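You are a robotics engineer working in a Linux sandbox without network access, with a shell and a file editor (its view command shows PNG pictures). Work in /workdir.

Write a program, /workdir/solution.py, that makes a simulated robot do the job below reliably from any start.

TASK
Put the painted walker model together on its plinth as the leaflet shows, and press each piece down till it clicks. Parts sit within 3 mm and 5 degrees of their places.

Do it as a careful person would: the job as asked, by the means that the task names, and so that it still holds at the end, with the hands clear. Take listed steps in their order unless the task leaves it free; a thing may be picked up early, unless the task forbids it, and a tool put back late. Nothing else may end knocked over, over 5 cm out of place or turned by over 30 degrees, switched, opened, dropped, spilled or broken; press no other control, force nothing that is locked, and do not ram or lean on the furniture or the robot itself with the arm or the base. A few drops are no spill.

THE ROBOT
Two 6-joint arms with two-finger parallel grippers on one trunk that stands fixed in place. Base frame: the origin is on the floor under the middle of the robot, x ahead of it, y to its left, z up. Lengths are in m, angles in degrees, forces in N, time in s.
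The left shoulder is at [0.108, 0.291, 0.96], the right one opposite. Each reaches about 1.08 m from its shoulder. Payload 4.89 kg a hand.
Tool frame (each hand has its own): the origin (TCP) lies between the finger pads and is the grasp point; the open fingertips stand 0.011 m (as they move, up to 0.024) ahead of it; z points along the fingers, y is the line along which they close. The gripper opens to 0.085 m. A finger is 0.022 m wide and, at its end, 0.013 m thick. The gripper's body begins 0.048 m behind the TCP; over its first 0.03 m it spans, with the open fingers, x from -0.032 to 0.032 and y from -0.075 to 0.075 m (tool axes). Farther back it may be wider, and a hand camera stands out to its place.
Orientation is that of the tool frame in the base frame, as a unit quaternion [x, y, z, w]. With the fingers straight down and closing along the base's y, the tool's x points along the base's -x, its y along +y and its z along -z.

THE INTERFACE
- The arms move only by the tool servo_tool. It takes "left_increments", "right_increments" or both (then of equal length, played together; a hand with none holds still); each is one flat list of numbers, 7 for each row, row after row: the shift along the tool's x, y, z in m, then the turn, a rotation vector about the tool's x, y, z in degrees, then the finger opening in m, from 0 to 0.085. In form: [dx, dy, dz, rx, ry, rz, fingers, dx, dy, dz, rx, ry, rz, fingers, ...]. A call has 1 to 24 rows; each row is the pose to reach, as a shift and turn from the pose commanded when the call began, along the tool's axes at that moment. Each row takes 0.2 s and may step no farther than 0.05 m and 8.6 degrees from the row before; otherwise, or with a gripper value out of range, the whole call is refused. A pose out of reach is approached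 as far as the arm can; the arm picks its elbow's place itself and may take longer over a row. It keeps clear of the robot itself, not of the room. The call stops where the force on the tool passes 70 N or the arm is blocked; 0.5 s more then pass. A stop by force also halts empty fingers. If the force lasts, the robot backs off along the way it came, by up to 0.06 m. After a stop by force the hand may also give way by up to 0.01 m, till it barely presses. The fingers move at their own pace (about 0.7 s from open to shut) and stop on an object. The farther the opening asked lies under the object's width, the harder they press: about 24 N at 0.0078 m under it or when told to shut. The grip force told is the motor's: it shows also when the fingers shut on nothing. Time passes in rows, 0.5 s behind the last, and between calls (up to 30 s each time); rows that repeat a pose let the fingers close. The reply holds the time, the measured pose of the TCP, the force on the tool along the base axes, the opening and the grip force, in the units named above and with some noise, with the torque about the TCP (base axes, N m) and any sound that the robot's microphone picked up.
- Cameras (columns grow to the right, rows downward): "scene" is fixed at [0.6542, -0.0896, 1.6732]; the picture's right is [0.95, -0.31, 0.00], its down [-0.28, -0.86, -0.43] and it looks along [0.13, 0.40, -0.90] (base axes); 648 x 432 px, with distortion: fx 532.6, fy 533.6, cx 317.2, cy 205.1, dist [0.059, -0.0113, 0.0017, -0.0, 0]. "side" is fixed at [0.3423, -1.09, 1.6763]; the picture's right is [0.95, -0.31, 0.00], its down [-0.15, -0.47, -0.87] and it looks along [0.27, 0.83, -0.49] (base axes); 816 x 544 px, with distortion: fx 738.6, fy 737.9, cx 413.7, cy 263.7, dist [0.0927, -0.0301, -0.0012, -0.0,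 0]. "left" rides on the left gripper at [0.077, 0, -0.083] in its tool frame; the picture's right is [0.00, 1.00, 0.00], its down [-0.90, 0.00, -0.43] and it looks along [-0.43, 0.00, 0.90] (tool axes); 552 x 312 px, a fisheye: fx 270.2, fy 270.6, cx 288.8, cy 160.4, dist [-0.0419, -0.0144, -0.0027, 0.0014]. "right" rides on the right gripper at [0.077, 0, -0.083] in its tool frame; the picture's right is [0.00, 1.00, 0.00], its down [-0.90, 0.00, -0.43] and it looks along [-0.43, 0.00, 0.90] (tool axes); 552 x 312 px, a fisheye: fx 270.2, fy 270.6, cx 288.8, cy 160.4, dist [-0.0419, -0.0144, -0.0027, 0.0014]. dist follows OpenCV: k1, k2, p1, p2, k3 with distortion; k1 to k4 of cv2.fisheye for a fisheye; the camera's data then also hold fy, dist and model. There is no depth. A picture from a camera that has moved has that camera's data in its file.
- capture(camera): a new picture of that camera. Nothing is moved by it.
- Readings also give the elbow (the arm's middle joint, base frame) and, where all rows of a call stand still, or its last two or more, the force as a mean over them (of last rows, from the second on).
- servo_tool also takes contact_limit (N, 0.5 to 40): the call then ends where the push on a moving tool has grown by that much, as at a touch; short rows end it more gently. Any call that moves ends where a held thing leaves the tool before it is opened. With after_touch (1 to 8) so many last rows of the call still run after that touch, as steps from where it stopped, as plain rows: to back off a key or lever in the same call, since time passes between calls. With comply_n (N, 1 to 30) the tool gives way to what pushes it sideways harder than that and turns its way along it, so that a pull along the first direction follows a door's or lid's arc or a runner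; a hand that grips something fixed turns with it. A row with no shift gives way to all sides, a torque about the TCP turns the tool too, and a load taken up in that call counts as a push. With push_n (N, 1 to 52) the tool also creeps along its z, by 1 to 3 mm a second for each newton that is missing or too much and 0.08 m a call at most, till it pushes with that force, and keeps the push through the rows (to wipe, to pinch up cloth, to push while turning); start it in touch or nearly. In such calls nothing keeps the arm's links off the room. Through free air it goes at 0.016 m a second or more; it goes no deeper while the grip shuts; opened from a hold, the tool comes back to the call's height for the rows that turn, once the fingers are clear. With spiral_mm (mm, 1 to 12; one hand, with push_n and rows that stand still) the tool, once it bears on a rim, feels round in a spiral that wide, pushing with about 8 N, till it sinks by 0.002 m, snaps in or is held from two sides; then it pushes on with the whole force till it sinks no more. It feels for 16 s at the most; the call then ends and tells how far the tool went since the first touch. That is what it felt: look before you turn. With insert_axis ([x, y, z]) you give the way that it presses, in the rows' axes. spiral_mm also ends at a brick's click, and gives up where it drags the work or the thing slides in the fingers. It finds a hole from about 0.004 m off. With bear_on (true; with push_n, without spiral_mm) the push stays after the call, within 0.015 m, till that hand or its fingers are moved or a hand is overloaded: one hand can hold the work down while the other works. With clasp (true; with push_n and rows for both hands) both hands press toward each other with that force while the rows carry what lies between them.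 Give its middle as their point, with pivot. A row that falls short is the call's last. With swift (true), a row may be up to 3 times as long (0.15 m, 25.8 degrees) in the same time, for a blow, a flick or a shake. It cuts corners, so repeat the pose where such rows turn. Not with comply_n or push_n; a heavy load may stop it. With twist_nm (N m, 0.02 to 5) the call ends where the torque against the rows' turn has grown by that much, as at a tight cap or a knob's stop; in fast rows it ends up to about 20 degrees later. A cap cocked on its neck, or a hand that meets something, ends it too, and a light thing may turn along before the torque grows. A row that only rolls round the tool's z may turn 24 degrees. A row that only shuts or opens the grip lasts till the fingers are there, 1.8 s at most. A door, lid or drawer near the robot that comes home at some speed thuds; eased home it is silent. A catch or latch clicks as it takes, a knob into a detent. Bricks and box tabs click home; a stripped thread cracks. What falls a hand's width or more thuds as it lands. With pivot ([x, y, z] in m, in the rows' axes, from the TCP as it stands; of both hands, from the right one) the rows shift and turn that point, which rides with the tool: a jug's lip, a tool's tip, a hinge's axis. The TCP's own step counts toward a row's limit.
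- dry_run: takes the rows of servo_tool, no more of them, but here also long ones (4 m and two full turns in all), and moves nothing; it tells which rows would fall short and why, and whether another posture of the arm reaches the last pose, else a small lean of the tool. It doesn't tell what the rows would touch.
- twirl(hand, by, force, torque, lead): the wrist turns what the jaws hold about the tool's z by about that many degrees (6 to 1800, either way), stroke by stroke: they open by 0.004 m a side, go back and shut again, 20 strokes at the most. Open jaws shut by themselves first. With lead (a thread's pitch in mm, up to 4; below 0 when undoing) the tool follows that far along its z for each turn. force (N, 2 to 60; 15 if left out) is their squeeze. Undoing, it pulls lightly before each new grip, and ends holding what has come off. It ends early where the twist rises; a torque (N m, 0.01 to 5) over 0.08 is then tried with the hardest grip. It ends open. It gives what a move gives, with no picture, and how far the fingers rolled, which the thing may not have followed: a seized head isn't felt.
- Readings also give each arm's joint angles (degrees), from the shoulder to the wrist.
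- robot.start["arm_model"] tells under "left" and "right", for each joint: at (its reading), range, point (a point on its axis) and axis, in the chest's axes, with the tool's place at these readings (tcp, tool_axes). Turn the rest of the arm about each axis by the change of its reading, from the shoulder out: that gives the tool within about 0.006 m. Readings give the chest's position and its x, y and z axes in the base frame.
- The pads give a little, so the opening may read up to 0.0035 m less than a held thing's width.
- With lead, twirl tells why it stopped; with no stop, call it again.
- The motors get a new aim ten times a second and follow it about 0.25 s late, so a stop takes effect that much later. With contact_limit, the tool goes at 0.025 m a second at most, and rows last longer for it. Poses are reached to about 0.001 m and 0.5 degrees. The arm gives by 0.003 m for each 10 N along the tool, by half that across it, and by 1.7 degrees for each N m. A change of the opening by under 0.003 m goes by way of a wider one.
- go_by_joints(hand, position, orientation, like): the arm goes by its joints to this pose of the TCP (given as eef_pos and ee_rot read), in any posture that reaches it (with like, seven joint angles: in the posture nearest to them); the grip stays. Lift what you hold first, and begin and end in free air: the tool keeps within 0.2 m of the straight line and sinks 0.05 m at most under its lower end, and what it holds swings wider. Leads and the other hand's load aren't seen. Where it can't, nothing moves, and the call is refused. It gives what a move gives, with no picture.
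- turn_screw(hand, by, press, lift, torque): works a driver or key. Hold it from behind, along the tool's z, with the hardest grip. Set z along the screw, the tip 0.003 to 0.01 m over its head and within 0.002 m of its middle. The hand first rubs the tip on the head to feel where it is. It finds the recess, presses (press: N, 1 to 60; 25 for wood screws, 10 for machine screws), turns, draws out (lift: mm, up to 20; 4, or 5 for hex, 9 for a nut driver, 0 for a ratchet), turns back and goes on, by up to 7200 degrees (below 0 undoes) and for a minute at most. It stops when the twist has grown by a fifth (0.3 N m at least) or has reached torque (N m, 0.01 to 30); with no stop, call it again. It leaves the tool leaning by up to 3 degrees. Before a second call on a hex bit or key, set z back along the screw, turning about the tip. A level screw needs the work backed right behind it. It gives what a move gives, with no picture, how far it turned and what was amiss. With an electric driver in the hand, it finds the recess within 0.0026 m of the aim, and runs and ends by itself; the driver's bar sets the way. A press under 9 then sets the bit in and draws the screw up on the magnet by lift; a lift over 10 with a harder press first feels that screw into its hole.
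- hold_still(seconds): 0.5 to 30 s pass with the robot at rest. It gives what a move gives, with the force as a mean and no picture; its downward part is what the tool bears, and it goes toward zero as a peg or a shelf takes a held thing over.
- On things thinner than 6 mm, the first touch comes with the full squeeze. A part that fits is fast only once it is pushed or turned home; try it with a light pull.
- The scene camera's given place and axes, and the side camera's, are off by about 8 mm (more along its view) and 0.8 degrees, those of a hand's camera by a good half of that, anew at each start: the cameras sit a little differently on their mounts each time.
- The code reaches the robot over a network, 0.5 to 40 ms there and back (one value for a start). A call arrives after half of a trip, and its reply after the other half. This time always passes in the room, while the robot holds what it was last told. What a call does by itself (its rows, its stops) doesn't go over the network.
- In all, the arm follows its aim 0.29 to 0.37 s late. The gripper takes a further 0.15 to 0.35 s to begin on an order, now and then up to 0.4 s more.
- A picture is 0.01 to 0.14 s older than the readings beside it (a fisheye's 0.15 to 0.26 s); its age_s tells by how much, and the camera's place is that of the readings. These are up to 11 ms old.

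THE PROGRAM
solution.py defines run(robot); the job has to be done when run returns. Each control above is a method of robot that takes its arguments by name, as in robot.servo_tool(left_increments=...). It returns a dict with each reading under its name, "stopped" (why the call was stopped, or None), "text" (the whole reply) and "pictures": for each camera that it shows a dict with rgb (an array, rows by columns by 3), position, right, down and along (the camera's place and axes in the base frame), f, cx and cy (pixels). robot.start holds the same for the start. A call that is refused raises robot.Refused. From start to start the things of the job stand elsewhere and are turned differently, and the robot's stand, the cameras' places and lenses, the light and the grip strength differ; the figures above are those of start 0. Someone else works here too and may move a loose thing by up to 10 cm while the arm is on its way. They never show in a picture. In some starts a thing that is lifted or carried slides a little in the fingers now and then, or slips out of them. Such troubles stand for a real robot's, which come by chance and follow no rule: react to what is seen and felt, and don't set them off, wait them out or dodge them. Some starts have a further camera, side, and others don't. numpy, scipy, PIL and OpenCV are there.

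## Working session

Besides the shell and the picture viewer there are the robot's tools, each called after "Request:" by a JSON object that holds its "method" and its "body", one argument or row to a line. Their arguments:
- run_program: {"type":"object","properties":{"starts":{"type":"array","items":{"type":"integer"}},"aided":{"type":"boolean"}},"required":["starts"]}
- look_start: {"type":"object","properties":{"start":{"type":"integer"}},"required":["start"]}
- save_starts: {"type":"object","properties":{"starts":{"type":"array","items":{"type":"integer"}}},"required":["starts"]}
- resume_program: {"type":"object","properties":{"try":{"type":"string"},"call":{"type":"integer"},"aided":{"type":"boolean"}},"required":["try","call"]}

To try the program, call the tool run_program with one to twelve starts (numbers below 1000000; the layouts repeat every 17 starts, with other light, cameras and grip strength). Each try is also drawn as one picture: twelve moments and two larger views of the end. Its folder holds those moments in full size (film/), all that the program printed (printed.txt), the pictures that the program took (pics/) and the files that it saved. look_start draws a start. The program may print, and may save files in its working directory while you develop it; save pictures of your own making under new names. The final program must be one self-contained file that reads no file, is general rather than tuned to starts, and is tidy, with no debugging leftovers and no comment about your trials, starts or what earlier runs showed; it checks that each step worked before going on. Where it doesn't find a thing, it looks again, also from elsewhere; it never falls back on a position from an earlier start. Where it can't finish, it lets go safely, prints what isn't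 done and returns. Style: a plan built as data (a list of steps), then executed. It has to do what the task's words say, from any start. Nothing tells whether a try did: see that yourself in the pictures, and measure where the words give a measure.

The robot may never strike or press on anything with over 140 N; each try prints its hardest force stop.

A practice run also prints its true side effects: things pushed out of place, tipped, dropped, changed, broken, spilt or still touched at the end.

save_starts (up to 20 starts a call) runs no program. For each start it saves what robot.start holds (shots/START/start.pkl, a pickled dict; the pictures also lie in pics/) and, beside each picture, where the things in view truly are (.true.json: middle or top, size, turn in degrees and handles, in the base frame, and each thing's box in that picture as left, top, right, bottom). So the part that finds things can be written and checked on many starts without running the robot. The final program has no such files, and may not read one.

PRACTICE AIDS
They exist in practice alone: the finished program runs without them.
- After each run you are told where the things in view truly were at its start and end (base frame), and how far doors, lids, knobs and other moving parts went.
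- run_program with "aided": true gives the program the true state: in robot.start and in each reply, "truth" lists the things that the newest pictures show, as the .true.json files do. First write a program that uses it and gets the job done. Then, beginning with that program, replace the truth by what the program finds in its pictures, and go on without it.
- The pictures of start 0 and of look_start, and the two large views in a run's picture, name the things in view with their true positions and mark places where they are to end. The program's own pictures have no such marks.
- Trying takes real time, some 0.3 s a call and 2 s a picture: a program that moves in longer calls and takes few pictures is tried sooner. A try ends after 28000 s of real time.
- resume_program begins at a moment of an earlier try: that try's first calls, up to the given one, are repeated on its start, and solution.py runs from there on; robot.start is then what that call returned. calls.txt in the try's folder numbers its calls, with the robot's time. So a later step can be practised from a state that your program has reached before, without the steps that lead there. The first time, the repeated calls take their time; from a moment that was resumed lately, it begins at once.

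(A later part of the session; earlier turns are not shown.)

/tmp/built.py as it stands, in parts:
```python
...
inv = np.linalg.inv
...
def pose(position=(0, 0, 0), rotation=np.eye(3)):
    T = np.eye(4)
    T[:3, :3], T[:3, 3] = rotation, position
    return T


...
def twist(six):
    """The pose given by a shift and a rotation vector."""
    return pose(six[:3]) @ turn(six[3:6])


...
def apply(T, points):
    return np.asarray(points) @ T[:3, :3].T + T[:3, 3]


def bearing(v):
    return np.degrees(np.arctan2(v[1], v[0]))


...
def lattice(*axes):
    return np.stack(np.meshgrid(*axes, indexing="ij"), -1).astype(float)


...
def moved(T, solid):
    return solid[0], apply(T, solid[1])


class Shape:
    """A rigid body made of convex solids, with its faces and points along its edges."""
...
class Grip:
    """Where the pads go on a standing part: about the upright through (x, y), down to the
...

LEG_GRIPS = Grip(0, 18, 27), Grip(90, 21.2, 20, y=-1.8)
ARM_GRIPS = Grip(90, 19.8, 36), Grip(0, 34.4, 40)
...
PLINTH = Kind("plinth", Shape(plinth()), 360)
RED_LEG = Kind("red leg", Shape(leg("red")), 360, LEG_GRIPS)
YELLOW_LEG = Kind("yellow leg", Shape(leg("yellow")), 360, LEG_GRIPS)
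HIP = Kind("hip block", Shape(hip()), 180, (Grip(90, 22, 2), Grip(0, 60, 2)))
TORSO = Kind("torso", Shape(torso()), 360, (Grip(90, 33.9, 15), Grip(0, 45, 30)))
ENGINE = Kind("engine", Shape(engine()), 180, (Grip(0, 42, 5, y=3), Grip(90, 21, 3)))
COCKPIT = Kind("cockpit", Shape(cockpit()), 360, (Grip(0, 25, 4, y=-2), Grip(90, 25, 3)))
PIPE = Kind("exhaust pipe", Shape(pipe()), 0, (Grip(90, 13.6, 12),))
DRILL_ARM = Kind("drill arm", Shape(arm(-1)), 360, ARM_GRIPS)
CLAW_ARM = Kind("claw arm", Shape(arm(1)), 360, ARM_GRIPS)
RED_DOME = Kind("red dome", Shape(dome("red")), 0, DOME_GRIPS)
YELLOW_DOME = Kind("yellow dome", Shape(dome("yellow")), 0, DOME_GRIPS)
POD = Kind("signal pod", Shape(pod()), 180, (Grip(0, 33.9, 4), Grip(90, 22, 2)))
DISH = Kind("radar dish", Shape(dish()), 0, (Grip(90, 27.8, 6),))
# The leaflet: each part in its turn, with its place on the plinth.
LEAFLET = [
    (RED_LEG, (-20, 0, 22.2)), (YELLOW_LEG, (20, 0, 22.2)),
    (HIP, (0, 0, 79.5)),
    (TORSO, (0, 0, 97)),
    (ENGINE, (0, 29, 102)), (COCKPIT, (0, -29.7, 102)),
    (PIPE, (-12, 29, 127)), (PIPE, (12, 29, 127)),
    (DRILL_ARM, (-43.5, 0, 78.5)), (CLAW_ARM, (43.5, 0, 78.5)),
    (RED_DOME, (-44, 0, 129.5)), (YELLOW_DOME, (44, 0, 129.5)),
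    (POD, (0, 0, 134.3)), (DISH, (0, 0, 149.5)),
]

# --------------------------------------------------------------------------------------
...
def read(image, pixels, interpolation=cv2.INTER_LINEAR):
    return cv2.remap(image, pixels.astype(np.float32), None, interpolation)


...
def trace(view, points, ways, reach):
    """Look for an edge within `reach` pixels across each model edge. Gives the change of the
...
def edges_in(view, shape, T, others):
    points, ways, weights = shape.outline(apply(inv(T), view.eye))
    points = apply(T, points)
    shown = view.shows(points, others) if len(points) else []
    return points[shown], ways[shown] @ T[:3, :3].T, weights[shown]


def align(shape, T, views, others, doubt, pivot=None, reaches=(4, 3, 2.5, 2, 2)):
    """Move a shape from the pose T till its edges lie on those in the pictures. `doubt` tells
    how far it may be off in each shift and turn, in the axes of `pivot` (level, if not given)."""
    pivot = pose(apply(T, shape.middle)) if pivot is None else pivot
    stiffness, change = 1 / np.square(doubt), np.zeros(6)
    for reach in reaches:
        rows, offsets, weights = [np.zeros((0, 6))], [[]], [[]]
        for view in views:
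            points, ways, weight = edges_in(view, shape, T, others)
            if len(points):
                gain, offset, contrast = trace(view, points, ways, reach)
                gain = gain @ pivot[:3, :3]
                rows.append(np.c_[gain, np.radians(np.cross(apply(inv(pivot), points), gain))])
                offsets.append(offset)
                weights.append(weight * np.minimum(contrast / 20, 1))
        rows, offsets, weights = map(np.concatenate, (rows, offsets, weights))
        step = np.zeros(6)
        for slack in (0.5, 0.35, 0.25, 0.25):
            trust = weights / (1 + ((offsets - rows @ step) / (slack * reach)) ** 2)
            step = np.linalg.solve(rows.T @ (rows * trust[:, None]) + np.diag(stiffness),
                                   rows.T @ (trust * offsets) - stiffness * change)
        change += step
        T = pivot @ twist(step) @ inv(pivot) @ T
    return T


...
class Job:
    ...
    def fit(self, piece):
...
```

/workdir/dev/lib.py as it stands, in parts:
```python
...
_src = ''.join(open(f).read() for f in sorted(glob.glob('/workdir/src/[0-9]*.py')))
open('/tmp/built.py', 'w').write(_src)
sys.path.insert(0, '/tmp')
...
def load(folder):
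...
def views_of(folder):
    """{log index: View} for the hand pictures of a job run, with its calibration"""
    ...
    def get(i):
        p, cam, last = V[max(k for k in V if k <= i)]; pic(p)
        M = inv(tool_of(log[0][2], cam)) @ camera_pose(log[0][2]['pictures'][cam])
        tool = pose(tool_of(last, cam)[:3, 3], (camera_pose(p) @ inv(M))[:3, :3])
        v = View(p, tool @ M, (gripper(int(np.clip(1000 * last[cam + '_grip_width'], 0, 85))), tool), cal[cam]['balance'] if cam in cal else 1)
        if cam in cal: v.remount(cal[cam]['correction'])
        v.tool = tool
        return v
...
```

```bash
cd /workdir && cat > /tmp/q.py <<'E'
import sys; sys.path.insert(0,'/workdir/dev')
from lib import *
for f in sorted(glob.glob('/workdir/runs/0*')):
    if not os.path.exists(f+'/log.pkl'): continue
    log=pickle.load(open(f+'/log.pkl','rb'))
    for i,(n,kw,o) in enumerate(log):
        if o.get('stopped') and 'left' in str(o['stopped']):
            print(f,i,o['stopped'])
            for j in range(i-4,min(i+2,len(log))):
                n,kw,o=log[j]
                if 'time_s' in o:
                    side=[k for k in kw if 'incre' in k]
                    s=side[0].split('_')[0] if side else 'left'
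                    print('  ',j,n,o['time_s'],len(kw[side[0]])//7 if side else '',o.get(s+'_eef_pos'),o.get(s+'_grip_width'),[l for l in o['text'].splitlines() if l.startswith('heard')])
log=pickle.load(open('/workdir/runs/011_start11/log.pkl','rb'))
print(log[47][2]['truth'][:2])
print(log[47][2].keys())
E
python3 /tmp/q.py
```

```text
/workdir/runs/010_start0 48 stopped in row 12 (left hand): the force on the tool changed by as much as was asked; the commanded pose now lies on the row's line, as far along as the tool got
   44 servo_tool 128.7 22 [0.7155, 0.2444, 0.8413] 0.0178 []
   45 servo_tool 129.6 1 [0.7155, 0.2445, 0.8413] 0.0178 []
   47 servo_tool 131.4 5 [0.7164, 0.2448, 0.8223] 0.0178 []
   48 servo_tool 134.5 12 [0.7164, 0.2446, 0.8144] 0.0178 ['heard: snap']
   49 servo_tool 135.4 1 [0.7164, 0.2446, 0.8145] 0.0178 []
/workdir/runs/010_start0 63 stopped in row 6 (left hand): the force on the tool changed by as much as was asked; the commanded pose now lies on the row's line, as far along as the tool got
   60 servo_tool 155.6 18 [0.7184, 0.2037, 0.8408] 0.018 []
   62 servo_tool 157.5 5 [0.7173, 0.2043, 0.8221] 0.018 []
   63 servo_tool 159.2 13 [0.7176, 0.2044, 0.8216] 0.018 []
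   64 servo_tool 160.3 2 [0.7168, 0.2046, 0.8218] 0.018 []
/workdir/runs/010_start0 66 stopped in row 5 (left hand): the force on the tool changed by as much as was asked; the commanded pose now lies on the row's line, as far along as the tool got
   62 servo_tool 157.5 5 [0.7173, 0.2043, 0.8221] 0.018 []
   63 servo_tool 159.2 13 [0.7176, 0.2044, 0.8216] 0.018 []
   64 servo_tool 160.3 2 [0.7168, 0.2046, 0.8218] 0.018 []
   65 servo_tool 161.3 2 [0.7174, 0.205, 0.8217] 0.018 []
   66 servo_tool 163.0 12 [0.7174, 0.2049, 0.8214] 0.018 []
   67 servo_tool 164.0 2 [0.7162, 0.2046, 0.8218] 0.018 []
/workdir/runs/010_start0 68 stopped in row 5 (left hand): the force on the tool changed by as much as was asked; the commanded pose now lies on the row's line, as far along as the tool got
   64 servo_tool 160.3 2 [0.7168, 0.2046, 0.8218] 0.018 []
   65 servo_tool 161.3 2 [0.7174, 0.205, 0.8217] 0.018 []
   66 servo_tool 163.0 12 [0.7174, 0.2049, 0.8214] 0.018 []
   67 servo_tool 164.0 2 [0.7162, 0.2046, 0.8218] 0.018 []
   68 servo_tool 165.7 12 [0.7163, 0.2044, 0.8217] 0.018 []
   69 servo_tool 166.7 2 [0.7183, 0.2048, 0.8219] 0.018 []
/workdir/runs/010_start0 70 stopped in row 5 (left hand): the force on the tool changed by as much as was asked; the commanded pose now lies on the row's line, as far along as the tool got
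   66 servo_tool 163.0 12 [0.7174, 0.2049, 0.8214] 0.018 []
   67 servo_tool 164.0 2 [0.7162, 0.2046, 0.8218] 0.018 []
   68 servo_tool 165.7 12 [0.7163, 0.2044, 0.8217] 0.018 []
   69 servo_tool 166.7 2 [0.7183, 0.2048, 0.8219] 0.018 []
   70 servo_tool 168.2 12 [0.7183, 0.2047, 0.8218] 0.018 []
   71 servo_tool 169.3 2 [0.7176, 0.2049, 0.8215] 0.018 []
/workdir/runs/010_start0 75 stopped in row 5 (left hand): the force on the tool changed by as much as was asked; the commanded pose now lies on the row's line, as far along as the tool got
   71 servo_tool 169.3 2 [0.7176, 0.2049, 0.8215] 0.018 []
   72 servo_tool 170.4 2 [0.7177, 0.206, 0.8227] 0.018 []
   73 servo_tool 171.4 2 [0.7164, 0.2054, 0.8216] 0.018 []
   74 servo_tool 172.5 2 [0.718, 0.206, 0.8216] 0.018 []
   75 servo_tool 174.1 12 [0.7181, 0.2059, 0.8213] 0.018 []
   76 servo_tool 175.1 2 [0.717, 0.2032, 0.8224] 0.018 []
/workdir/runs/010_start0 77 stopped in row 6 (left hand): the force on the tool changed by as much as was asked; the commanded pose now lies on the row's line, as far along as the tool got
   73 servo_tool 171.4 2 [0.7164, 0.2054, 0.8216] 0.018 []
   74 servo_tool 172.5 2 [0.718, 0.206, 0.8216] 0.018 []
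   75 servo_tool 174.1 12 [0.7181, 0.2059, 0.8213] 0.018 []
   76 servo_tool 175.1 2 [0.717, 0.2032, 0.8224] 0.018 []
   77 servo_tool 176.8 13 [0.7166, 0.2036, 0.8214] 0.018 []
   78 servo_tool 177.8 2 [0.7159, 0.2061, 0.8217] 0.018 []
/workdir/runs/010_start0 79 stopped in row 5 (left hand): the force on the tool changed by as much as was asked; the commanded pose now lies on the row's line, as far along as the tool got
   75 servo_tool 174.1 12 [0.7181, 0.2059, 0.8213] 0.018 []
   76 servo_tool 175.1 2 [0.717, 0.2032, 0.8224] 0.018 []
   77 servo_tool 176.8 13 [0.7166, 0.2036, 0.8214] 0.018 []
   78 servo_tool 177.8 2 [0.7159, 0.2061, 0.8217] 0.018 []
   79 servo_tool 179.4 12 [0.716, 0.206, 0.8216] 0.018 []
   80 servo_tool 180.4 2 [0.718, 0.2039, 0.8216] 0.018 []
/workdir/runs/010_start0 82 stopped in row 5 (left hand): the force on the tool changed by as much as was asked; the commanded pose now lies on the row's line, as far along as the tool got
   78 servo_tool 177.8 2 [0.7159, 0.2061, 0.8217] 0.018 []
   79 servo_tool 179.4 12 [0.716, 0.206, 0.8216] 0.018 []
   80 servo_tool 180.4 2 [0.718, 0.2039, 0.8216] 0.018 []
   81 servo_tool 181.5 2 [0.7189, 0.2033, 0.8215] 0.018 []
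   82 servo_tool 183.1 12 [0.7191, 0.2032, 0.8214] 0.018 []
   83 servo_tool 184.2 2 [0.716, 0.2034, 0.8216] 0.018 []
/workdir/runs/010_start0 84 stopped in row 4 (left hand): the force on the tool changed by as much as was asked; the commanded pose now lies on the row's line, as far along as the tool got
   80 servo_tool 180.4 2 [0.718, 0.2039, 0.8216] 0.018 []
   81 servo_tool 181.5 2 [0.7189, 0.2033, 0.8215] 0.018 []
   82 servo_tool 183.1 12 [0.7191, 0.2032, 0.8214] 0.018 []
   83 servo_tool 184.2 2 [0.716, 0.2034, 0.8216] 0.018 []
   84 servo_tool 185.6 12 [0.7161, 0.2033, 0.8216] 0.018 []
   85 servo_tool 186.7 2 [0.7187, 0.2066, 0.8218] 0.018 []
/workdir/runs/010_start0 87 stopped in row 5 (left hand): the force on the tool changed by as much as was asked; the commanded pose now lies on the row's line, as far along as the tool got
   83 servo_tool 184.2 2 [0.716, 0.2034, 0.8216] 0.018 []
   84 servo_tool 185.6 12 [0.7161, 0.2033, 0.8216] 0.018 []
   85 servo_tool 186.7 2 [0.7187, 0.2066, 0.8218] 0.018 []
   86 servo_tool 187.8 2 [0.7183, 0.2055, 0.8216] 0.018 []
   87 servo_tool 189.3 12 [0.7183, 0.2054, 0.8214] 0.018 []
   88 servo_tool 194.3 21 [0.6937, 0.0456, 0.82] 0.018 []
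/workdir/runs/010_start0 90 stopped in row 7 (left hand): the force on the tool changed by as much as was asked; the commanded pose now lies on the row's line, as far along as the tool got
   86 servo_tool 187.8 2 [0.7183, 0.2055, 0.8216] 0.018 []
   87 servo_tool 189.3 12 [0.7183, 0.2054, 0.8214] 0.018 []
   88 servo_tool 194.3 21 [0.6937, 0.0456, 0.82] 0.018 []
   89 servo_tool 195.9 5 [0.6943, 0.0455, 0.7953] 0.018 []
   90 servo_tool 198.0 7 [0.693, 0.0455, 0.7923] 0.018 []
   91 servo_tool 198.8 1 [0.693, 0.0455, 0.7923] 0.018 []
/workdir/runs/010_start0 105 stopped in row 6 (left hand): the force on the tool changed by as much as was asked; the commanded pose now lies on the row's line, as far along as the tool got
   101 servo_tool 217.4 18 [0.7169, 0.2033, 0.8424] 0.0179 []
   103 servo_tool 219.3 5 [0.7164, 0.2057, 0.8216] 0.0179 []
   104 servo_tool 220.4 2 [0.7162, 0.2046, 0.8226] 0.0179 []
   105 servo_tool 222.2 13 [0.716, 0.204, 0.8212] 0.0179 []
   106 servo_tool 223.3 2 [0.716, 0.204, 0.8213] 0.0179 []
/workdir/runs/010_start0 109 stopped in row 5 (left hand): the force on the tool changed by as much as was asked; the commanded pose now lies on the row's line, as far along as the tool got
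   105 servo_tool 222.2 13 [0.716, 0.204, 0.8212] 0.0179 []
   106 servo_tool 223.3 2 [0.716, 0.204, 0.8213] 0.0179 []
   107 servo_tool 224.3 2 [0.7163, 0.2051, 0.8223] 0.0179 []
   108 servo_tool 225.4 2 [0.7161, 0.2044, 0.8219] 0.0179 []
   109 servo_tool 227.0 12 [0.7162, 0.2043, 0.8213] 0.0179 []
   110 servo_tool 228.1 2 [0.7154, 0.2052, 0.8222] 0.0179 []
/workdir/runs/010_start0 114 stopped in row 7 (left hand): the force on the tool changed by as much as was asked; the commanded pose now lies on the row's line, as far along as the tool got
   110 servo_tool 228.1 2 [0.7154, 0.2052, 0.8222] 0.0179 []
   111 servo_tool 229.2 2 [0.7139, 0.2044, 0.8222] 0.0179 []
   112 servo_tool 230.2 2 [0.7147, 0.2039, 0.8217] 0.0179 []
   113 servo_tool 231.3 2 [0.7153, 0.2049, 0.8216] 0.0179 []
   114 servo_tool 233.2 12 [0.7152, 0.205, 0.8212] 0.0179 []
   115 servo_tool 234.2 2 [0.716, 0.205, 0.8215] 0.0179 []
/workdir/runs/010_start0 119 stopped in row 6 (left hand): the force on the tool changed by as much as was asked; the commanded pose now lies on the row's line, as far along as the tool got
   115 servo_tool 234.2 2 [0.716, 0.205, 0.8215] 0.0179 []
   116 servo_tool 235.3 2 [0.7182, 0.2053, 0.8214] 0.0179 []
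   117 servo_tool 236.3 2 [0.7179, 0.2043, 0.8223] 0.0179 []
   118 servo_tool 237.4 2 [0.7169, 0.2047, 0.8224] 0.0179 []
   119 servo_tool 239.1 13 [0.7167, 0.2045, 0.8211] 0.0179 []
   120 servo_tool 240.2 2 [0.7163, 0.2059, 0.8215] 0.0179 []
/workdir/runs/010_start0 121 stopped in row 6 (left hand): the force on the tool changed by as much as was asked; the commanded pose now lies on the row's line, as far along as the tool got
   117 servo_tool 236.3 2 [0.7179, 0.2043, 0.8223] 0.0179 []
   118 servo_tool 237.4 2 [0.7169, 0.2047, 0.8224] 0.0179 []
   119 servo_tool 239.1 13 [0.7167, 0.2045, 0.8211] 0.0179 []
   120 servo_tool 240.2 2 [0.7163, 0.2059, 0.8215] 0.0179 []
   121 servo_tool 241.8 12 [0.716, 0.2061, 0.8215] 0.0179 []
   122 servo_tool 242.9 2 [0.7165, 0.2029, 0.8221] 0.0179 []
/workdir/runs/010_start0 126 stopped in row 6 (left hand): the force on the tool changed by as much as was asked; the commanded pose now lies on the row's line, as far along as the tool got
   122 servo_tool 242.9 2 [0.7165, 0.2029, 0.8221] 0.0179 []
   123 servo_tool 244.0 2 [0.7156, 0.2037, 0.8225] 0.0179 []
   124 servo_tool 245.0 2 [0.7163, 0.203, 0.8211] 0.0179 []
   125 servo_tool 246.1 2 [0.717, 0.2042, 0.8222] 0.0179 []
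   126 servo_tool 247.9 13 [0.7168, 0.2042, 0.8213] 0.0179 []
   127 servo_tool 248.9 2 [0.7151, 0.2057, 0.8221] 0.0179 []
/workdir/runs/010_start0 128 stopped in row 5 (left hand): the force on the tool changed by as much as was asked; the commanded pose now lies on the row's line, as far along as the tool got
   124 servo_tool 245.0 2 [0.7163, 0.203, 0.8211] 0.0179 []
   125 servo_tool 246.1 2 [0.717, 0.2042, 0.8222] 0.0179 []
   126 servo_tool 247.9 13 [0.7168, 0.2042, 0.8213] 0.0179 []
   127 servo_tool 248.9 2 [0.7151, 0.2057, 0.8221] 0.0179 []
   128 servo_tool 250.6 13 [0.7153, 0.2059, 0.8215] 0.0179 []
   129 servo_tool 251.6 2 [0.7162, 0.2023, 0.8214] 0.0179 []
/workdir/runs/010_start0 133 stopped in row 6 (left hand): the force on the tool changed by as much as was asked; the commanded pose now lies on the row's line, as far along as the tool got
   129 servo_tool 251.6 2 [0.7162, 0.2023, 0.8214] 0.0179 []
   130 servo_tool 252.7 2 [0.7175, 0.2029, 0.8222] 0.0179 []
   131 servo_tool 253.7 2 [0.7178, 0.204, 0.8223] 0.0179 []
   132 servo_tool 254.8 2 [0.7173, 0.2029, 0.821] 0.0179 []
   133 servo_tool 256.6 12 [0.7175, 0.2032, 0.821] 0.0179 []
   134 servo_tool 257.7 2 [0.7138, 0.2046, 0.8222] 0.0179 []
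/workdir/runs/010_start0 138 stopped in row 6 (left hand): the force on the tool changed by as much as was asked; the commanded pose now lies on the row's line, as far along as the tool got
   134 servo_tool 257.7 2 [0.7138, 0.2046, 0.8222] 0.0179 []
   135 servo_tool 258.8 2 [0.7153, 0.2029, 0.8218] 0.0179 []
   136 servo_tool 259.8 2 [0.7144, 0.2045, 0.8219] 0.0179 []
   137 servo_tool 260.9 2 [0.7147, 0.2029, 0.8222] 0.0179 []
   138 servo_tool 262.7 13 [0.7159, 0.2025, 0.8212] 0.0179 []
   139 servo_tool 263.8 2 [0.7172, 0.2064, 0.8222] 0.0179 []
/workdir/runs/010_start0 143 stopped in row 6 (left hand): the force on the tool changed by as much as was asked; the commanded pose now lies on the row's line, as far along as the tool got
   139 servo_tool 263.8 2 [0.7172, 0.2064, 0.8222] 0.0179 []
   140 servo_tool 264.9 2 [0.7169, 0.2053, 0.8215] 0.0179 []
   141 servo_tool 265.9 2 [0.7171, 0.2063, 0.8216] 0.0179 []
   142 servo_tool 267.0 2 [0.7175, 0.2048, 0.8224] 0.0179 []
   143 servo_tool 268.7 13 [0.7172, 0.2049, 0.8212] 0.0179 []
   144 servo_tool 271.0 21 [0.7139, 0.1837, 0.8792] 0.0 []
/workdir/runs/010_start0 144 stopped in row 9 (left hand): the held thing left the tool; the commanded pose is now the measured one
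   140 servo_tool 264.9 2 [0.7169, 0.2053, 0.8215] 0.0179 []
   141 servo_tool 265.9 2 [0.7171, 0.2063, 0.8216] 0.0179 []
   142 servo_tool 267.0 2 [0.7175, 0.2048, 0.8224] 0.0179 []
   143 servo_tool 268.7 13 [0.7172, 0.2049, 0.8212] 0.0179 []
   144 servo_tool 271.0 21 [0.7139, 0.1837, 0.8792] 0.0 []
   145 servo_tool 276.0 22 [0.7009, 0.0905, 0.824] 0.0 []
/workdir/runs/010_start11 49 stopped in row 12 (left hand): the force on the tool changed by as much as was asked; the commanded pose now lies on the row's line, as far along as the tool got
   46 servo_tool 129.4 16 [0.7131, 0.2198, 0.8419] 0.0181 []
   48 servo_tool 131.2 5 [0.7127, 0.2205, 0.8225] 0.0181 []
   49 servo_tool 134.2 13 [0.7129, 0.22, 0.8143] 0.0181 ['heard: snap']
   50 servo_tool 135.0 1 [0.7129, 0.22, 0.8143] 0.0181 []
/workdir/runs/010_start11 67 stopped in row 7 (left hand): the force on the tool changed by as much as was asked; the commanded pose now lies on the row's line, as far along as the tool got
   63 servo_tool 156.7 5 [0.7124, 0.181, 0.8227] 0.0181 []
   64 servo_tool 157.7 2 [0.7136, 0.1809, 0.8226] 0.0181 []
   65 servo_tool 158.7 2 [0.7127, 0.1807, 0.8227] 0.0181 []
   66 servo_tool 159.7 2 [0.7137, 0.1804, 0.8231] 0.0181 []
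   67 servo_tool 161.7 13 [0.7136, 0.1803, 0.8213] 0.0181 []
   68 servo_tool 162.7 2 [0.7124, 0.1809, 0.8228] 0.0181 []
/workdir/runs/010_start11 72 stopped in row 6 (left hand): the force on the tool changed by as much as was asked; the commanded pose now lies on the row's line, as far along as the tool got
   68 servo_tool 162.7 2 [0.7124, 0.1809, 0.8228] 0.0181 []
   69 servo_tool 163.7 2 [0.7125, 0.1807, 0.8228] 0.0181 []
   70 servo_tool 164.7 2 [0.7137, 0.18, 0.8225] 0.0181 []
   71 servo_tool 165.7 2 [0.7133, 0.1811, 0.8224] 0.0181 []
   72 servo_tool 167.4 12 [0.7131, 0.1807, 0.8213] 0.0181 []
   73 servo_tool 168.4 2 [0.712, 0.1809, 0.822] 0.0181 []
/workdir/runs/010_start11 74 stopped in row 6 (left hand): the force on the tool changed by as much as was asked; the commanded pose now lies on the row's line, as far along as the tool got
   70 servo_tool 164.7 2 [0.7137, 0.18, 0.8225] 0.0181 []
   71 servo_tool 165.7 2 [0.7133, 0.1811, 0.8224] 0.0181 []
   72 servo_tool 167.4 12 [0.7131, 0.1807, 0.8213] 0.0181 []
   73 servo_tool 168.4 2 [0.712, 0.1809, 0.822] 0.0181 []
   74 servo_tool 170.1 12 [0.712, 0.1804, 0.8214] 0.0181 []
   75 servo_tool 171.2 2 [0.7144, 0.1814, 0.8225] 0.0181 []
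/workdir/runs/010_start11 79 stopped in row 7 (left hand): the force on the tool changed by as much as was asked; the commanded pose now lies on the row's line, as far along as the tool got
   75 servo_tool 171.2 2 [0.7144, 0.1814, 0.8225] 0.0181 []
   76 servo_tool 172.2 2 [0.7149, 0.1804, 0.8226] 0.0181 []
   77 servo_tool 173.2 2 [0.7147, 0.1811, 0.8224] 0.0181 []
   78 servo_tool 174.2 2 [0.7139, 0.1801, 0.8232] 0.0181 []
   79 servo_tool 176.1 13 [0.7138, 0.1799, 0.8211] 0.0181 []
   80 servo_tool 177.2 2 [0.7133, 0.182, 0.8221] 0.0181 []
/workdir/runs/010_start11 81 stopped in row 6 (left hand): the force on the tool changed by as much as was asked; the commanded pose now lies on the row's line, as far along as the tool got
< truncated lines 192-688 >
...]
/workdir/runs/011_start0 111 stopped in row 9 (left hand): the force on the tool changed by as much as was asked; the commanded pose now lies on the row's line, as far along as the tool got
   107 servo_tool 234.1 2 [0.7172, 0.2262, 0.8564] 0.0219 []
   108 servo_tool 235.1 2 [0.7168, 0.2259, 0.8555] 0.0219 []
   109 servo_tool 237.2 12 [0.7171, 0.2262, 0.8522] 0.0219 []
   110 servo_tool 238.3 2 [0.7145, 0.2239, 0.8547] 0.0219 []
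   111 servo_tool 240.6 12 [0.7144, 0.2241, 0.8521] 0.0219 []
   112 servo_tool 241.7 2 [0.7132, 0.2256, 0.8555] 0.0219 []
/workdir/runs/011_start0 114 stopped in row 8 (left hand): the force on the tool changed by as much as was asked; the commanded pose now lies on the row's line, as far along as the tool got
   110 servo_tool 238.3 2 [0.7145, 0.2239, 0.8547] 0.0219 []
   111 servo_tool 240.6 12 [0.7144, 0.2241, 0.8521] 0.0219 []
   112 servo_tool 241.7 2 [0.7132, 0.2256, 0.8555] 0.0219 []
   113 servo_tool 242.7 2 [0.7143, 0.226, 0.8557] 0.0219 []
   114 servo_tool 244.9 13 [0.7151, 0.2262, 0.8521] 0.0219 []
   115 servo_tool 246.0 2 [0.7176, 0.2244, 0.8548] 0.0219 []
/workdir/runs/011_start0 119 stopped in row 9 (left hand): the force on the tool changed by as much as was asked; the commanded pose now lies on the row's line, as far along as the tool got
   115 servo_tool 246.0 2 [0.7176, 0.2244, 0.8548] 0.0219 []
   116 servo_tool 247.1 2 [0.7171, 0.2232, 0.856] 0.0219 []
   117 servo_tool 248.1 2 [0.7164, 0.2231, 0.8549] 0.0219 []
   118 servo_tool 249.2 2 [0.7169, 0.2238, 0.8556] 0.0219 []
   119 servo_tool 251.6 13 [0.7167, 0.2239, 0.8519] 0.0219 []
   120 servo_tool 256.2 20 [0.4496, 0.4485, 1.0999] 0.0219 []
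/workdir/runs/011_start11 50 stopped in row 12 (left hand): the force on the tool changed by as much as was asked; the commanded pose now lies on the row's line, as far along as the tool got
   46 servo_tool 131.9 16 [0.7124, 0.2205, 0.8441] 0.0179 []
   48 servo_tool 133.7 5 [0.7138, 0.2199, 0.8234] 0.0179 []
   49 servo_tool 134.7 2 [0.7127, 0.2202, 0.8233] 0.0179 []
   50 servo_tool 137.9 12 [0.7123, 0.22, 0.8146] 0.0179 ['heard: snap']
   51 servo_tool 138.8 1 [0.7123, 0.22, 0.8146] 0.0179 []
/workdir/runs/011_start11 67 stopped in row 12 (left hand): the force on the tool changed by as much as was asked; the commanded pose now lies on the row's line, as far along as the tool got
   63 servo_tool 159.5 5 [0.7091, 0.1805, 0.817] 0.02 []
   64 servo_tool 160.5 2 [0.7084, 0.1791, 0.8158] 0.02 []
   65 servo_tool 161.6 2 [0.7094, 0.1794, 0.8169] 0.02 []
   66 servo_tool 162.6 2 [0.7083, 0.1799, 0.8158] 0.02 []
   67 servo_tool 165.9 12 [0.7088, 0.1798, 0.8075] 0.0192 ['heard: snap']
   68 servo_tool 166.7 1 [0.7088, 0.1797, 0.8075] 0.0192 []
/workdir/runs/011_start11 85 stopped in row 12 (left hand): the force on the tool changed by as much as was asked; the commanded pose now lies on the row's line, as far along as the tool got
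   81 servo_tool 191.8 5 [0.7104, 0.2009, 0.8558] 0.0222 []
   82 servo_tool 192.8 2 [0.7117, 0.1999, 0.8558] 0.0222 []
   83 servo_tool 193.9 2 [0.7102, 0.2009, 0.8555] 0.0222 []
   84 servo_tool 194.9 2 [0.7114, 0.2002, 0.8555] 0.0222 []
   85 servo_tool 197.8 13 [0.7111, 0.2005, 0.8473] 0.0222 ['heard: snap']
   86 servo_tool 198.7 1 [0.7111, 0.2005, 0.8473] 0.0222 []
/workdir/runs/011_start11 103 stopped in row 12 (left hand): the force on the tool changed by as much as was asked; the commanded pose now lies on the row's line, as far along as the tool got
   99 servo_tool 219.8 5 [0.709, 0.2012, 0.8855] 0.034 []
   100 servo_tool 220.8 2 [0.7091, 0.2013, 0.8853] 0.034 []
   101 servo_tool 221.8 2 [0.7103, 0.2018, 0.8858] 0.034 []
   102 servo_tool 222.8 2 [0.7093, 0.2016, 0.8856] 0.034 []
   103 servo_tool 225.7 13 [0.7104, 0.201, 0.8774] 0.034 ['heard: snap']
   104 servo_tool 226.6 1 [0.7095, 0.2015, 0.8773] 0.034 []
/workdir/runs/011_start11 120 stopped in row 12 (left hand): the force on the tool changed by as much as was asked; the commanded pose now lies on the row's line, as far along as the tool got
   117 servo_tool 252.8 5 [0.7394, 0.201, 0.8788] 0.0421 []
   118 servo_tool 253.8 2 [0.7392, 0.202, 0.8787] 0.0421 []
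   119 servo_tool 254.8 2 [0.7389, 0.2016, 0.8789] 0.0421 []
   120 servo_tool 257.7 12 [0.7398, 0.2013, 0.8723] 0.0421 ['heard: snap']
   121 servo_tool 258.5 1 [0.7393, 0.201, 0.8723] 0.0421 []
/workdir/runs/011_start11 138 stopped in row 10 (left hand): the force on the tool changed by as much as was asked; the commanded pose now lies on the row's line, as far along as the tool got
   135 servo_tool 284.9 5 [0.677, 0.2018, 0.8797] 0.0252 []
   136 servo_tool 285.9 2 [0.6754, 0.2002, 0.881] 0.0252 []
   137 servo_tool 286.9 2 [0.676, 0.2006, 0.8795] 0.0252 []
   138 servo_tool 289.5 12 [0.6768, 0.2013, 0.8736] 0.0252 ['heard: snap']
   139 servo_tool 290.3 1 [0.6764, 0.2013, 0.8737] 0.0252 []
/workdir/runs/011_start11 154 stopped in row 11 (left hand): the force on the tool changed by as much as was asked; the commanded pose now lies on the row's line, as far along as the tool got
   150 servo_tool 311.0 17 [0.7351, 0.2122, 0.9335] 0.0134 []
   152 servo_tool 312.8 5 [0.7351, 0.213, 0.9131] 0.0134 []
   153 servo_tool 313.8 2 [0.7346, 0.2128, 0.9135] 0.0134 []
   154 servo_tool 316.5 12 [0.7349, 0.2128, 0.9084] 0.0134 ['heard: snap']
   155 servo_tool 317.3 1 [0.7346, 0.2128, 0.9086] 0.0134 []
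/workdir/runs/011_start11 171 stopped in row 10 (left hand): the force on the tool changed by as much as was asked; the commanded pose now lies on the row's line, as far along as the tool got
   167 servo_tool 340.6 6 [0.7338, 0.1876, 0.933] 0.0134 []
   169 servo_tool 342.4 5 [0.7356, 0.1847, 0.915] 0.0134 []
   170 servo_tool 343.4 2 [0.7354, 0.1856, 0.9151] 0.0134 []
   171 servo_tool 346.0 12 [0.7358, 0.1845, 0.9093] 0.0134 ['heard: snap']
   172 servo_tool 346.8 1 [0.7356, 0.185, 0.9095] 0.0134 []
/workdir/runs/011_start11 188 stopped in row 11 (left hand): the force on the tool changed by as much as was asked; the commanded pose now lies on the row's line, as far along as the tool got
   185 servo_tool 371.3 5 [0.7077, 0.2447, 0.888] 0.0198 []
   186 servo_tool 372.3 2 [0.7065, 0.2456, 0.8888] 0.0198 []
   187 servo_tool 373.3 2 [0.7067, 0.2449, 0.8878] 0.0198 []
   188 servo_tool 376.1 12 [0.7074, 0.245, 0.8814] 0.0198 ['heard: snap']
   189 servo_tool 376.9 1 [0.7073, 0.2452, 0.8813] 0.0198 []
/workdir/runs/011_start11 207 stopped in row 12 (left hand): the force on the tool changed by as much as was asked; the commanded pose now lies on the row's line, as far along as the tool got
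   203 servo_tool 402.6 5 [0.7067, 0.1569, 0.8895] 0.0198 []
   204 servo_tool 403.6 2 [0.7067, 0.1568, 0.8895] 0.0198 []
   205 servo_tool 404.6 2 [0.7053, 0.1575, 0.8895] 0.0198 []
   206 servo_tool 405.6 2 [0.7065, 0.1572, 0.8882] 0.0198 []
   207 servo_tool 408.5 12 [0.7064, 0.1564, 0.8819] 0.0198 ['heard: snap']
   208 servo_tool 409.3 1 [0.7068, 0.1565, 0.882] 0.0198 []
/workdir/runs/011_start11 225 stopped in row 11 (left hand): the force on the tool changed by as much as was asked; the commanded pose now lies on the row's line, as far along as the tool got
   222 servo_tool 436.7 5 [0.7068, 0.2453, 0.9042] 0.0278 []
   223 servo_tool 437.7 2 [0.7058, 0.2447, 0.9042] 0.0278 []
   224 servo_tool 438.7 2 [0.7065, 0.245, 0.9042] 0.0278 []
   225 servo_tool 441.5 13 [0.707, 0.2453, 0.8979] 0.0278 ['heard: snap']
   226 servo_tool 442.3 1 [0.707, 0.2453, 0.8979] 0.0278 []
/workdir/runs/011_start11 244 stopped in row 11 (left hand): the force on the tool changed by as much as was asked; the commanded pose now lies on the row's line, as far along as the tool got
   240 servo_tool 469.1 5 [0.7054, 0.1575, 0.9039] 0.027 []
   241 servo_tool 470.1 2 [0.7053, 0.1572, 0.9038] 0.027 []
   242 servo_tool 471.1 2 [0.7048, 0.1561, 0.9042] 0.027 []
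   243 servo_tool 472.1 2 [0.7049, 0.1574, 0.9041] 0.027 []
   244 servo_tool 474.9 13 [0.7052, 0.1568, 0.8978] 0.027 ['heard: snap']
   245 servo_tool 475.7 1 [0.705, 0.1567, 0.8979] 0.027 []
/workdir/runs/011_start11 259 stopped in row 13 (left hand): the force on the tool changed by as much as was asked; the commanded pose now lies on the row's line, as far along as the tool got
   256 servo_tool 497.8 18 [0.7062, 0.1999, 0.9302] 0.0338 []
   258 servo_tool 499.6 5 [0.7048, 0.2004, 0.9119] 0.0338 []
   259 servo_tool 502.7 13 [0.7054, 0.2011, 0.9048] 0.0338 ['heard: snap']
   260 servo_tool 503.5 1 [0.7054, 0.201, 0.9047] 0.0338 []
/workdir/runs/011_start11 276 stopped in row 11 (left hand): the force on the tool changed by as much as was asked; the commanded pose now lies on the row's line, as far along as the tool got
   272 servo_tool 524.2 5 [0.704, 0.2003, 0.9306] 0.0277 []
   273 servo_tool 525.2 2 [0.704, 0.2002, 0.9303] 0.0277 []
   274 servo_tool 526.2 2 [0.7045, 0.2002, 0.9288] 0.0277 []
   275 servo_tool 527.2 2 [0.7047, 0.2006, 0.93] 0.0277 []
   276 servo_tool 530.0 13 [0.7055, 0.2005, 0.9241] 0.0277 ['heard: snap']
   277 servo_tool 530.8 1 [0.7056, 0.2005, 0.9241] 0.0277 []
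/workdir/runs/011_start2 49 stopped in row 6 (left hand): the force on the tool changed by as much as was asked; the commanded pose now lies on the row's line, as far along as the tool got
   45 servo_tool 128.6 5 [0.7089, 0.2957, 0.8229] 0.018 []
   46 servo_tool 129.7 2 [0.7077, 0.2943, 0.8227] 0.018 []
   47 servo_tool 130.8 2 [0.7076, 0.2957, 0.8236] 0.018 []
   48 servo_tool 131.9 2 [0.7087, 0.295, 0.8236] 0.018 []
   49 servo_tool 133.7 13 [0.7078, 0.2944, 0.8211] 0.018 []
   50 servo_tool 134.8 2 [0.7076, 0.2948, 0.8236] 0.018 []
/workdir/runs/011_start2 51 stopped in row 8 (left hand): the force on the tool changed by as much as was asked; the commanded pose now lies on the row's line, as far along as the tool got
   47 servo_tool 130.8 2 [0.7076, 0.2957, 0.8236] 0.018 []
   48 servo_tool 131.9 2 [0.7087, 0.295, 0.8236] 0.018 []
   49 servo_tool 133.7 13 [0.7078, 0.2944, 0.8211] 0.018 []
   50 servo_tool 134.8 2 [0.7076, 0.2948, 0.8236] 0.018 []
   51 servo_tool 136.9 13 [0.7085, 0.2951, 0.8214] 0.018 []
   52 servo_tool 138.0 2 [0.707, 0.2948, 0.8219] 0.018 []
/workdir/runs/011_start2 56 stopped in row 7 (left hand): the force on the tool changed by as much as was asked; the commanded pose now lies on the row's line, as far along as the tool got
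   52 servo_tool 138.0 2 [0.707, 0.2948, 0.8219] 0.018 []
   53 servo_tool 139.1 2 [0.7064, 0.2941, 0.8236] 0.018 []
   54 servo_tool 140.2 2 [0.7062, 0.2956, 0.8235] 0.018 []
   55 servo_tool 141.3 2 [0.707, 0.2948, 0.8234] 0.018 []
   56 servo_tool 143.3 13 [0.7074, 0.2947, 0.8209] 0.018 []
   57 servo_tool 144.4 2 [0.708, 0.2955, 0.8231] 0.018 []
/workdir/runs/011_start2 61 stopped in row 8 (left hand): the force on the tool changed by as much as was asked; the commanded pose now lies on the row's line, as far along as the tool got
   57 servo_tool 144.4 2 [0.708, 0.2955, 0.8231] 0.018 []
   58 servo_tool 145.5 2 [0.71, 0.2951, 0.8229] 0.018 []
   59 servo_tool 146.6 2 [0.7085, 0.2944, 0.8238] 0.018 []
   60 servo_tool 147.7 2 [0.7096, 0.2951, 0.8228] 0.018 []
   61 servo_tool 149.9 12 [0.709, 0.2948, 0.821] 0.018 []
   62 servo_tool 151.0 2 [0.7083, 0.2956, 0.8231] 0.018 []
/workdir/runs/011_start2 66 stopped in row 7 (left hand): the force on the tool changed by as much as was asked; the commanded pose now lies on the row's line, as far along as the tool got
   62 servo_tool 151.0 2 [0.7083, 0.2956, 0.8231] 0.018 []
   63 servo_tool 152.1 2 [0.7074, 0.2961, 0.8228] 0.018 []
   64 servo_tool 153.2 2 [0.7081, 0.2966, 0.823] 0.018 []
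   65 servo_tool 154.3 2 [0.7084, 0.2956, 0.8234] 0.018 []
   66 servo_tool 156.3 13 [0.7083, 0.296, 0.8213] 0.018 []
   67 servo_tool 157.4 2 [0.7077, 0.2936, 0.8231] 0.018 []
/workdir/runs/011_start2 68 stopped in row 7 (left hand): the force on the tool changed by as much as was asked; the commanded pose now lies on the row's line, as far along as the tool got
   64 servo_tool 153.2 2 [0.7081, 0.2966, 0.823] 0.018 []
   65 servo_tool 154.3 2 [0.7084, 0.2956, 0.8234] 0.018 []
   66 servo_tool 156.3 13 [0.7083, 0.296, 0.8213] 0.018 []
   67 servo_tool 157.4 2 [0.7077, 0.2936, 0.8231] 0.018 []
   68 servo_tool 159.4 12 [0.7071, 0.2943, 0.8212] 0.018 []
   69 servo_tool 160.5 2 [0.7071, 0.2955, 0.8228] 0.018 []
/workdir/runs/011_start2 73 stopped in row 6 (left hand): the force on the tool changed by as much as was asked; the commanded pose now lies on the row's line, as far along as the tool got
   69 servo_tool 160.5 2 [0.7071, 0.2955, 0.8228] 0.018 []
   70 servo_tool 161.6 2 [0.7065, 0.2967, 0.8233] 0.018 []
   71 servo_tool 162.7 2 [0.7065, 0.2954, 0.8233] 0.018 []
   72 servo_tool 163.8 2 [0.707, 0.2961, 0.8232] 0.018 []
   73 servo_tool 165.6 12 [0.7071, 0.2961, 0.8211] 0.018 []
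   74 servo_tool 166.7 2 [0.7095, 0.2948, 0.8227] 0.018 []
/workdir/runs/011_start2 78 stopped in row 7 (left hand): the force on the tool changed by as much as was asked; the commanded pose now lies on the row's line, as far along as the tool got
   74 servo_tool 166.7 2 [0.7095, 0.2948, 0.8227] 0.018 []
   75 servo_tool 167.8 2 [0.7084, 0.2932, 0.8231] 0.018 []
   76 servo_tool 168.9 2 [0.71, 0.2936, 0.823] 0.018 []
   77 servo_tool 170.0 2 [0.709, 0.2941, 0.8241] 0.018 []
   78 servo_tool 172.0 13 [0.7092, 0.2941, 0.8212] 0.018 []
   79 servo_tool 173.1 2 [0.7064, 0.2932, 0.823] 0.018 []
/workdir/runs/011_start2 82 stopped in row 5 (left hand): the force on the tool changed by as much as was asked; the commanded pose now lies on the row's line, as far along as the tool got
   78 servo_tool 172.0 13 [0.7092, 0.2941, 0.8212] 0.018 []
   79 servo_tool 173.1 2 [0.7064, 0.2932, 0.823] 0.018 []
   80 servo_tool 174.2 2 [0.7065, 0.2933, 0.8232] 0.018 []
   81 servo_tool 175.3 2 [0.7069, 0.2937, 0.8229] 0.018 []
   82 servo_tool 176.8 12 [0.7066, 0.2936, 0.8209] 0.018 []
   83 servo_tool 177.9 2 [0.7092, 0.2963, 0.8236] 0.018 []
/workdir/runs/011_start2 84 stopped in row 7 (left hand): the force on the tool changed by as much as was asked; the commanded pose now lies on the row's line, as far along as the tool got
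   80 servo_tool 174.2 2 [0.7065, 0.2933, 0.8232] 0.018 []
   81 servo_tool 175.3 2 [0.7069, 0.2937, 0.8229] 0.018 []
   82 servo_tool 176.8 12 [0.7066, 0.2936, 0.8209] 0.018 []
   83 servo_tool 177.9 2 [0.7092, 0.2963, 0.8236] 0.018 []
   84 servo_tool 179.8 13 [0.7091, 0.2962, 0.8211] 0.018 []
   85 servo_tool 183.9 17 [0.4483, 0.4487, 1.1006] 0.018 []
[{'name': 'walker plinth', 'centre': [0.713, 0.2, 0.763], 'size': [0.15, 0.12, 0.047], 'yaw': -91.0, 'tilt': 0, 'foot_top_z': [0.74, 0.787]}, {'name': 'red leg', 'centre': [0.709, 0.221, 0.824], 'size': [0.024, 0.035, 0.065], 'yaw': -91.0, 'tilt': 0, 'foot_top_z': [0.791, 0.856]}]
dict_keys(['stopped', 'text', 'taken', 'truth', 'pictures'])
```

```bash
cd /workdir && python3 - <<'E'
import re
s=open('src/35_kit.py').read()
old=s[s.index('LEAFLET = ['):]
new='''LEAFLET = [
    (RED_LEG, (-20, 0, 22.2)), (YELLOW_LEG, (20, 0, 22.2)),
    (HIP, (0, 0, 80.4)),
    (TORSO, (0, 0, 98.5)),
    (ENGINE, (0, 29, 104.5)), (COCKPIT, (0, -30, 104.5)),
    (PIPE, (-12, 29, 130.3)), (PIPE, (12, 29, 130.3)),
    (DRILL_ARM, (-43.5, 0, 80.5)), (CLAW_ARM, (43.5, 0, 80.5)),
    (RED_DOME, (-44, 0, 132.5)), (YELLOW_DOME, (44, 0, 132.5)),
    (POD, (0, 0, 136.6)), (DISH, (0, 0, 152.6)),
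]
'''
s=s.replace(old,new).replace('Grip(90, 21.2, 20, y=-1.8)','Grip(90, 20.5, 20, y=-1.5)')
open('src/35_kit.py','w').write(s)
s=open('src/50_view.py').read()
old=s[s.index('def align('):]
new='''def align(shape, T, views, others, doubt, pivot=None, starts=((0, 0, 0, 0, 0, 0),)):
    """Move a shape from the pose T till its edges lie on those in the pictures. `doubt` tells how
    far it may be off in each shift and turn, in the axes of `pivot` (level, if not given); the
    search begins at each of `starts`, and the best fit is taken."""
    pivot = pose(apply(T, shape.middle)) if pivot is None else pivot
    edges = [(view, *edges_in(view, shape, T, others)) for view in views]
    edges = [edge for edge in edges if len(edge[1])]
    stiffness, fits = 1 / np.square(doubt), [(-np.inf, np.zeros(6))]
    for change in np.array(starts if edges else [], float):
        for reach in (4, 3, 2.5, 2, 2):
            move, terms = pivot @ twist(change) @ inv(pivot), []
            for view, points, ways, weights in edges:
                points = apply(move, points)
                gain, offsets, contrast = trace(view, points, ways @ move[:3, :3].T, reach)
                gain, lever = gain @ pivot[:3, :3], apply(inv(pivot), points) - change[:3]
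                terms.append((np.c_[gain, np.radians(np.cross(lever, gain))], offsets, weights * np.minimum(contrast / 20, 1)))
            rows, offsets, weights = map(np.concatenate, zip(*terms))
            step = np.zeros(6)
            for slack in (0.5, 0.35, 0.25, 0.25):
                trust = weights / (1 + ((offsets - rows @ step) / (slack * reach)) ** 2)
                step = np.linalg.solve(rows.T @ (rows * trust[:, None]) + np.diag(stiffness),
                                       rows.T @ (trust * offsets) - stiffness * change)
            change += step
        fits.append((trust.sum() - stiffness @ change ** 2, change))
    #@ globals()['FITS'] = fits
    return pivot @ twist(max(fits, key=lambda fit: fit[0])[1]) @ inv(pivot) @ T


def offsets(x=(0,), y=(0,), z=(0,), pitch=(0,), yaw=(0,)):
    """All combinations of these shifts and turns."""
    return lattice(x, y, z, [0], pitch, yaw).reshape(-1, 6)
'''
new=new.replace('def offsets(','def scatter(')
s=s.replace(old,new)
open('src/50_view.py','w').write(s)
s=open('dev/lib.py').read()
s=s.replace("open('/tmp/built.py', 'w').write(_src)","import re\nopen('/tmp/built.py', 'w').write(_src.replace('#@ globals', 'globals'))")
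open('dev/lib.py','w').write(s)
E
cat > dev/t_hover.py <<'E'
from lib import *
import built
KINDS={k.name:k for k,_ in LEAFLET}
def assembly(n): return Shape(PLINTH.shape.solids+[moved(pose(p),s) for k,p in LEAFLET[:n] for s in k.shape.solids])
for run in sys.argv[1:]:
    log,E,get=views_of('/workdir/runs/'+run);n=0;print(run);R=[]
    for w,i,d in E:
        if w=='pregrasp': name=d['name']
        if w=='fitted': n+=1
        if w=='hover' and d['final']:
            v=get(i);shape=KINDS[name].shape
            tr=[t for t in log[i][2]['truth'] if 'plinth' in t['name']][0]
            c=1000*np.array(tr['centre'])
            held=v.tool@d['hold'];A=assembly(n);t0=time.time()
            P=align(A,d['was'],[v],[(shape,held)],(2,2,.01,.01,.01,1),starts=scatter((-3,0,3),(-3,0,3)));t1=time.time()-t0
            P2=align(A,d['was'],[v],[(shape,held)],(2,2,1,.01,.01,1))
            e=lambda P:(P[:3,:3].T@(P[:3,3]-c))[:2]
            R.append(np.r_[e(d['plinth']),e(P),e(P2)])
            print('%-13s'%name,e(d['plinth']),e(P),e(P2),'z %.1f'%P2[2,3],'yaw %.1f %.1f'%(bearing(P[:3,0]),tr['yaw']),'%.1fs'%t1)
    print(np.mean(R,0),np.std(R,0))
E
OMP_NUM_THREADS=1 timeout 500 python3 dev/t_hover.py 011_start11 011_start13 011_start2 011_start0
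```

```text
011_start11
red leg       [-0.31 -0.15] [-0.31 -0.15] [-0.32 -0.16] z 741.2 yaw -90.8 -91.0 0.2s
yellow leg    [-0.43 -0.41] [-0.4  -0.38] [-0.32 -0.41] z 741.3 yaw -90.7 -91.0 0.2s
hip block     [-0.44 -0.02] [-0.39  0.06] [-0.52 -0.01] z 741.6 yaw -90.6 -91.0 0.2s
torso         [-0.72 -0.19] [-0.58 -0.05] [-0.66 -0.05] z 742.0 yaw -90.5 -91.0 0.2s
engine        [ 0.42 -0.13] [0.41 0.04] [0.2  0.99] z 741.8 yaw -90.1 -90.0 0.3s
cockpit       [ 0.07 -0.15] [0.05 0.2 ] [ 0.1  -0.22] z 741.9 yaw -90.4 -91.0 0.3s
exhaust pipe  [-0.13 -0.26] [-0.26  0.94] [-0.28  0.34] z 742.1 yaw -90.2 -91.0 0.3s
exhaust pipe  [-0.31  0.18] [-0.09  0.58] [-0.22  0.6 ] z 740.6 yaw -90.6 -91.0 0.4s
drill arm     [-0.14 -0.04] [-0.08  1.04] [0.04 0.81] z 741.6 yaw -90.2 -91.0 0.3s
claw arm      [-0.12  0.34] [0.02 0.5 ] [0.02 0.51] z 740.9 yaw -90.8 -91.0 0.3s
red dome      [-0.01 -0.27] [-0.29  0.11] [-0.1   0.47] z 740.6 yaw -90.5 -91.0 0.3s
yellow dome   [ 0.09 -0.38] [-0.04  1.18] [-0.15  1.13] z 741.2 yaw -90.5 -91.0 0.4s
signal pod    [ 0.49 -0.52] [0.35 0.36] [ 0.35 -0.03] z 741.7 yaw -91.0 -91.0 0.5s
radar dish    [ 0.55 -0.85] [0.39 0.11] [ 0.42 -0.38] z 742.1 yaw -91.0 -91.0 0.6s
[-0.07 -0.2  -0.09  0.32 -0.1   0.26] [0.36 0.28 0.3  0.45 0.3  0.49]
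011_start13
red leg       [ 0.08 -0.07] [ 0.09 -0.13] [ 0.08 -0.05] z 740.8 yaw -135.0 -135.0 0.2s
yellow leg    [ 0.43 -0.23] [ 0.7  -0.24] [ 0.52 -0.24] z 741.0 yaw -134.9 -135.0 0.2s
hip block     [0.45 0.13] [0.56 0.27] [0.6  0.26] z 740.9 yaw -135.1 -135.0 0.3s
torso         [ 0.62 -0.43] [ 0.61 -0.34] [ 0.68 -0.37] z 741.4 yaw -134.9 -135.0 0.2s
engine        [0.01 0.06] [-0.1   0.19] [-0.24  0.87] z 741.7 yaw -135.3 -135.0 0.3s
cockpit       [-0.35  0.32] [-0.23  0.88] [-0.25  0.83] z 740.2 yaw -134.7 -135.0 0.2s
exhaust pipe  [0.42 0.1 ] [0.29 0.76] [0.48 0.5 ] z 741.9 yaw -135.1 -135.0 0.5s
exhaust pipe  [ 0.16 -0.27] [0.23 0.28] [0.23 0.23] z 740.8 yaw -134.9 -135.0 0.5s
drill arm     [ 0.14 -0.43] [0.06 0.51] [0.17 0.38] z 741.4 yaw -135.0 -135.0 0.4s
claw arm      [-0.22 -0.71] [ 0.04 -0.39] [-0.07 -0.36] z 740.5 yaw -135.2 -135.0 0.3s
red dome      [0.32 0.19] [0.24 1.08] [0.26 0.98] z 740.9 yaw -135.0 -135.0 0.4s
yellow dome   [-0.1   0.09] [0.25 0.36] [-0.02  0.56] z 740.1 yaw -134.9 -135.0 0.4s
signal pod    [ 0.5  -0.85] [0.27 0.13] [ 0.32 -0.5 ] z 741.7 yaw -134.9 -135.0 0.5s
radar dish    [-0.17  0.12] [-0.18  0.57] [-0.18  0.35] z 741.5 yaw -135.0 -135.0 0.6s
[ 0.16 -0.14  0.2   0.28  0.18  0.25] [0.29 0.34 0.27 0.44 0.3  0.47]
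011_start2
red leg       [-0.3  -4.18] [-0.32  0.38] [-0.33 -4.18] z 741.0 yaw -90.0 -90.0 0.2s
[-0.3  -4.18 -0.32  0.38 -0.33 -4.18] [0. 0. 0. 0. 0. 0.]
011_start0
red leg       [ 0.21 -0.22] [ 0.21 -0.31] [ 0.22 -0.31] z 741.0 yaw -88.5 -89.0 0.2s
yellow leg    [-0.08  0.66] [-0.04  0.71] [-0.07  0.66] z 741.5 yaw -88.5 -89.0 0.2s
hip block     [-0.11 -0.05] [0.03 0.05] [-0.09 -0.02] z 741.8 yaw -88.7 -89.0 0.2s
[0.01 0.13 0.07 0.15 0.02 0.11] [0.14 0.38 0.11 0.42 0.14 0.41]
```

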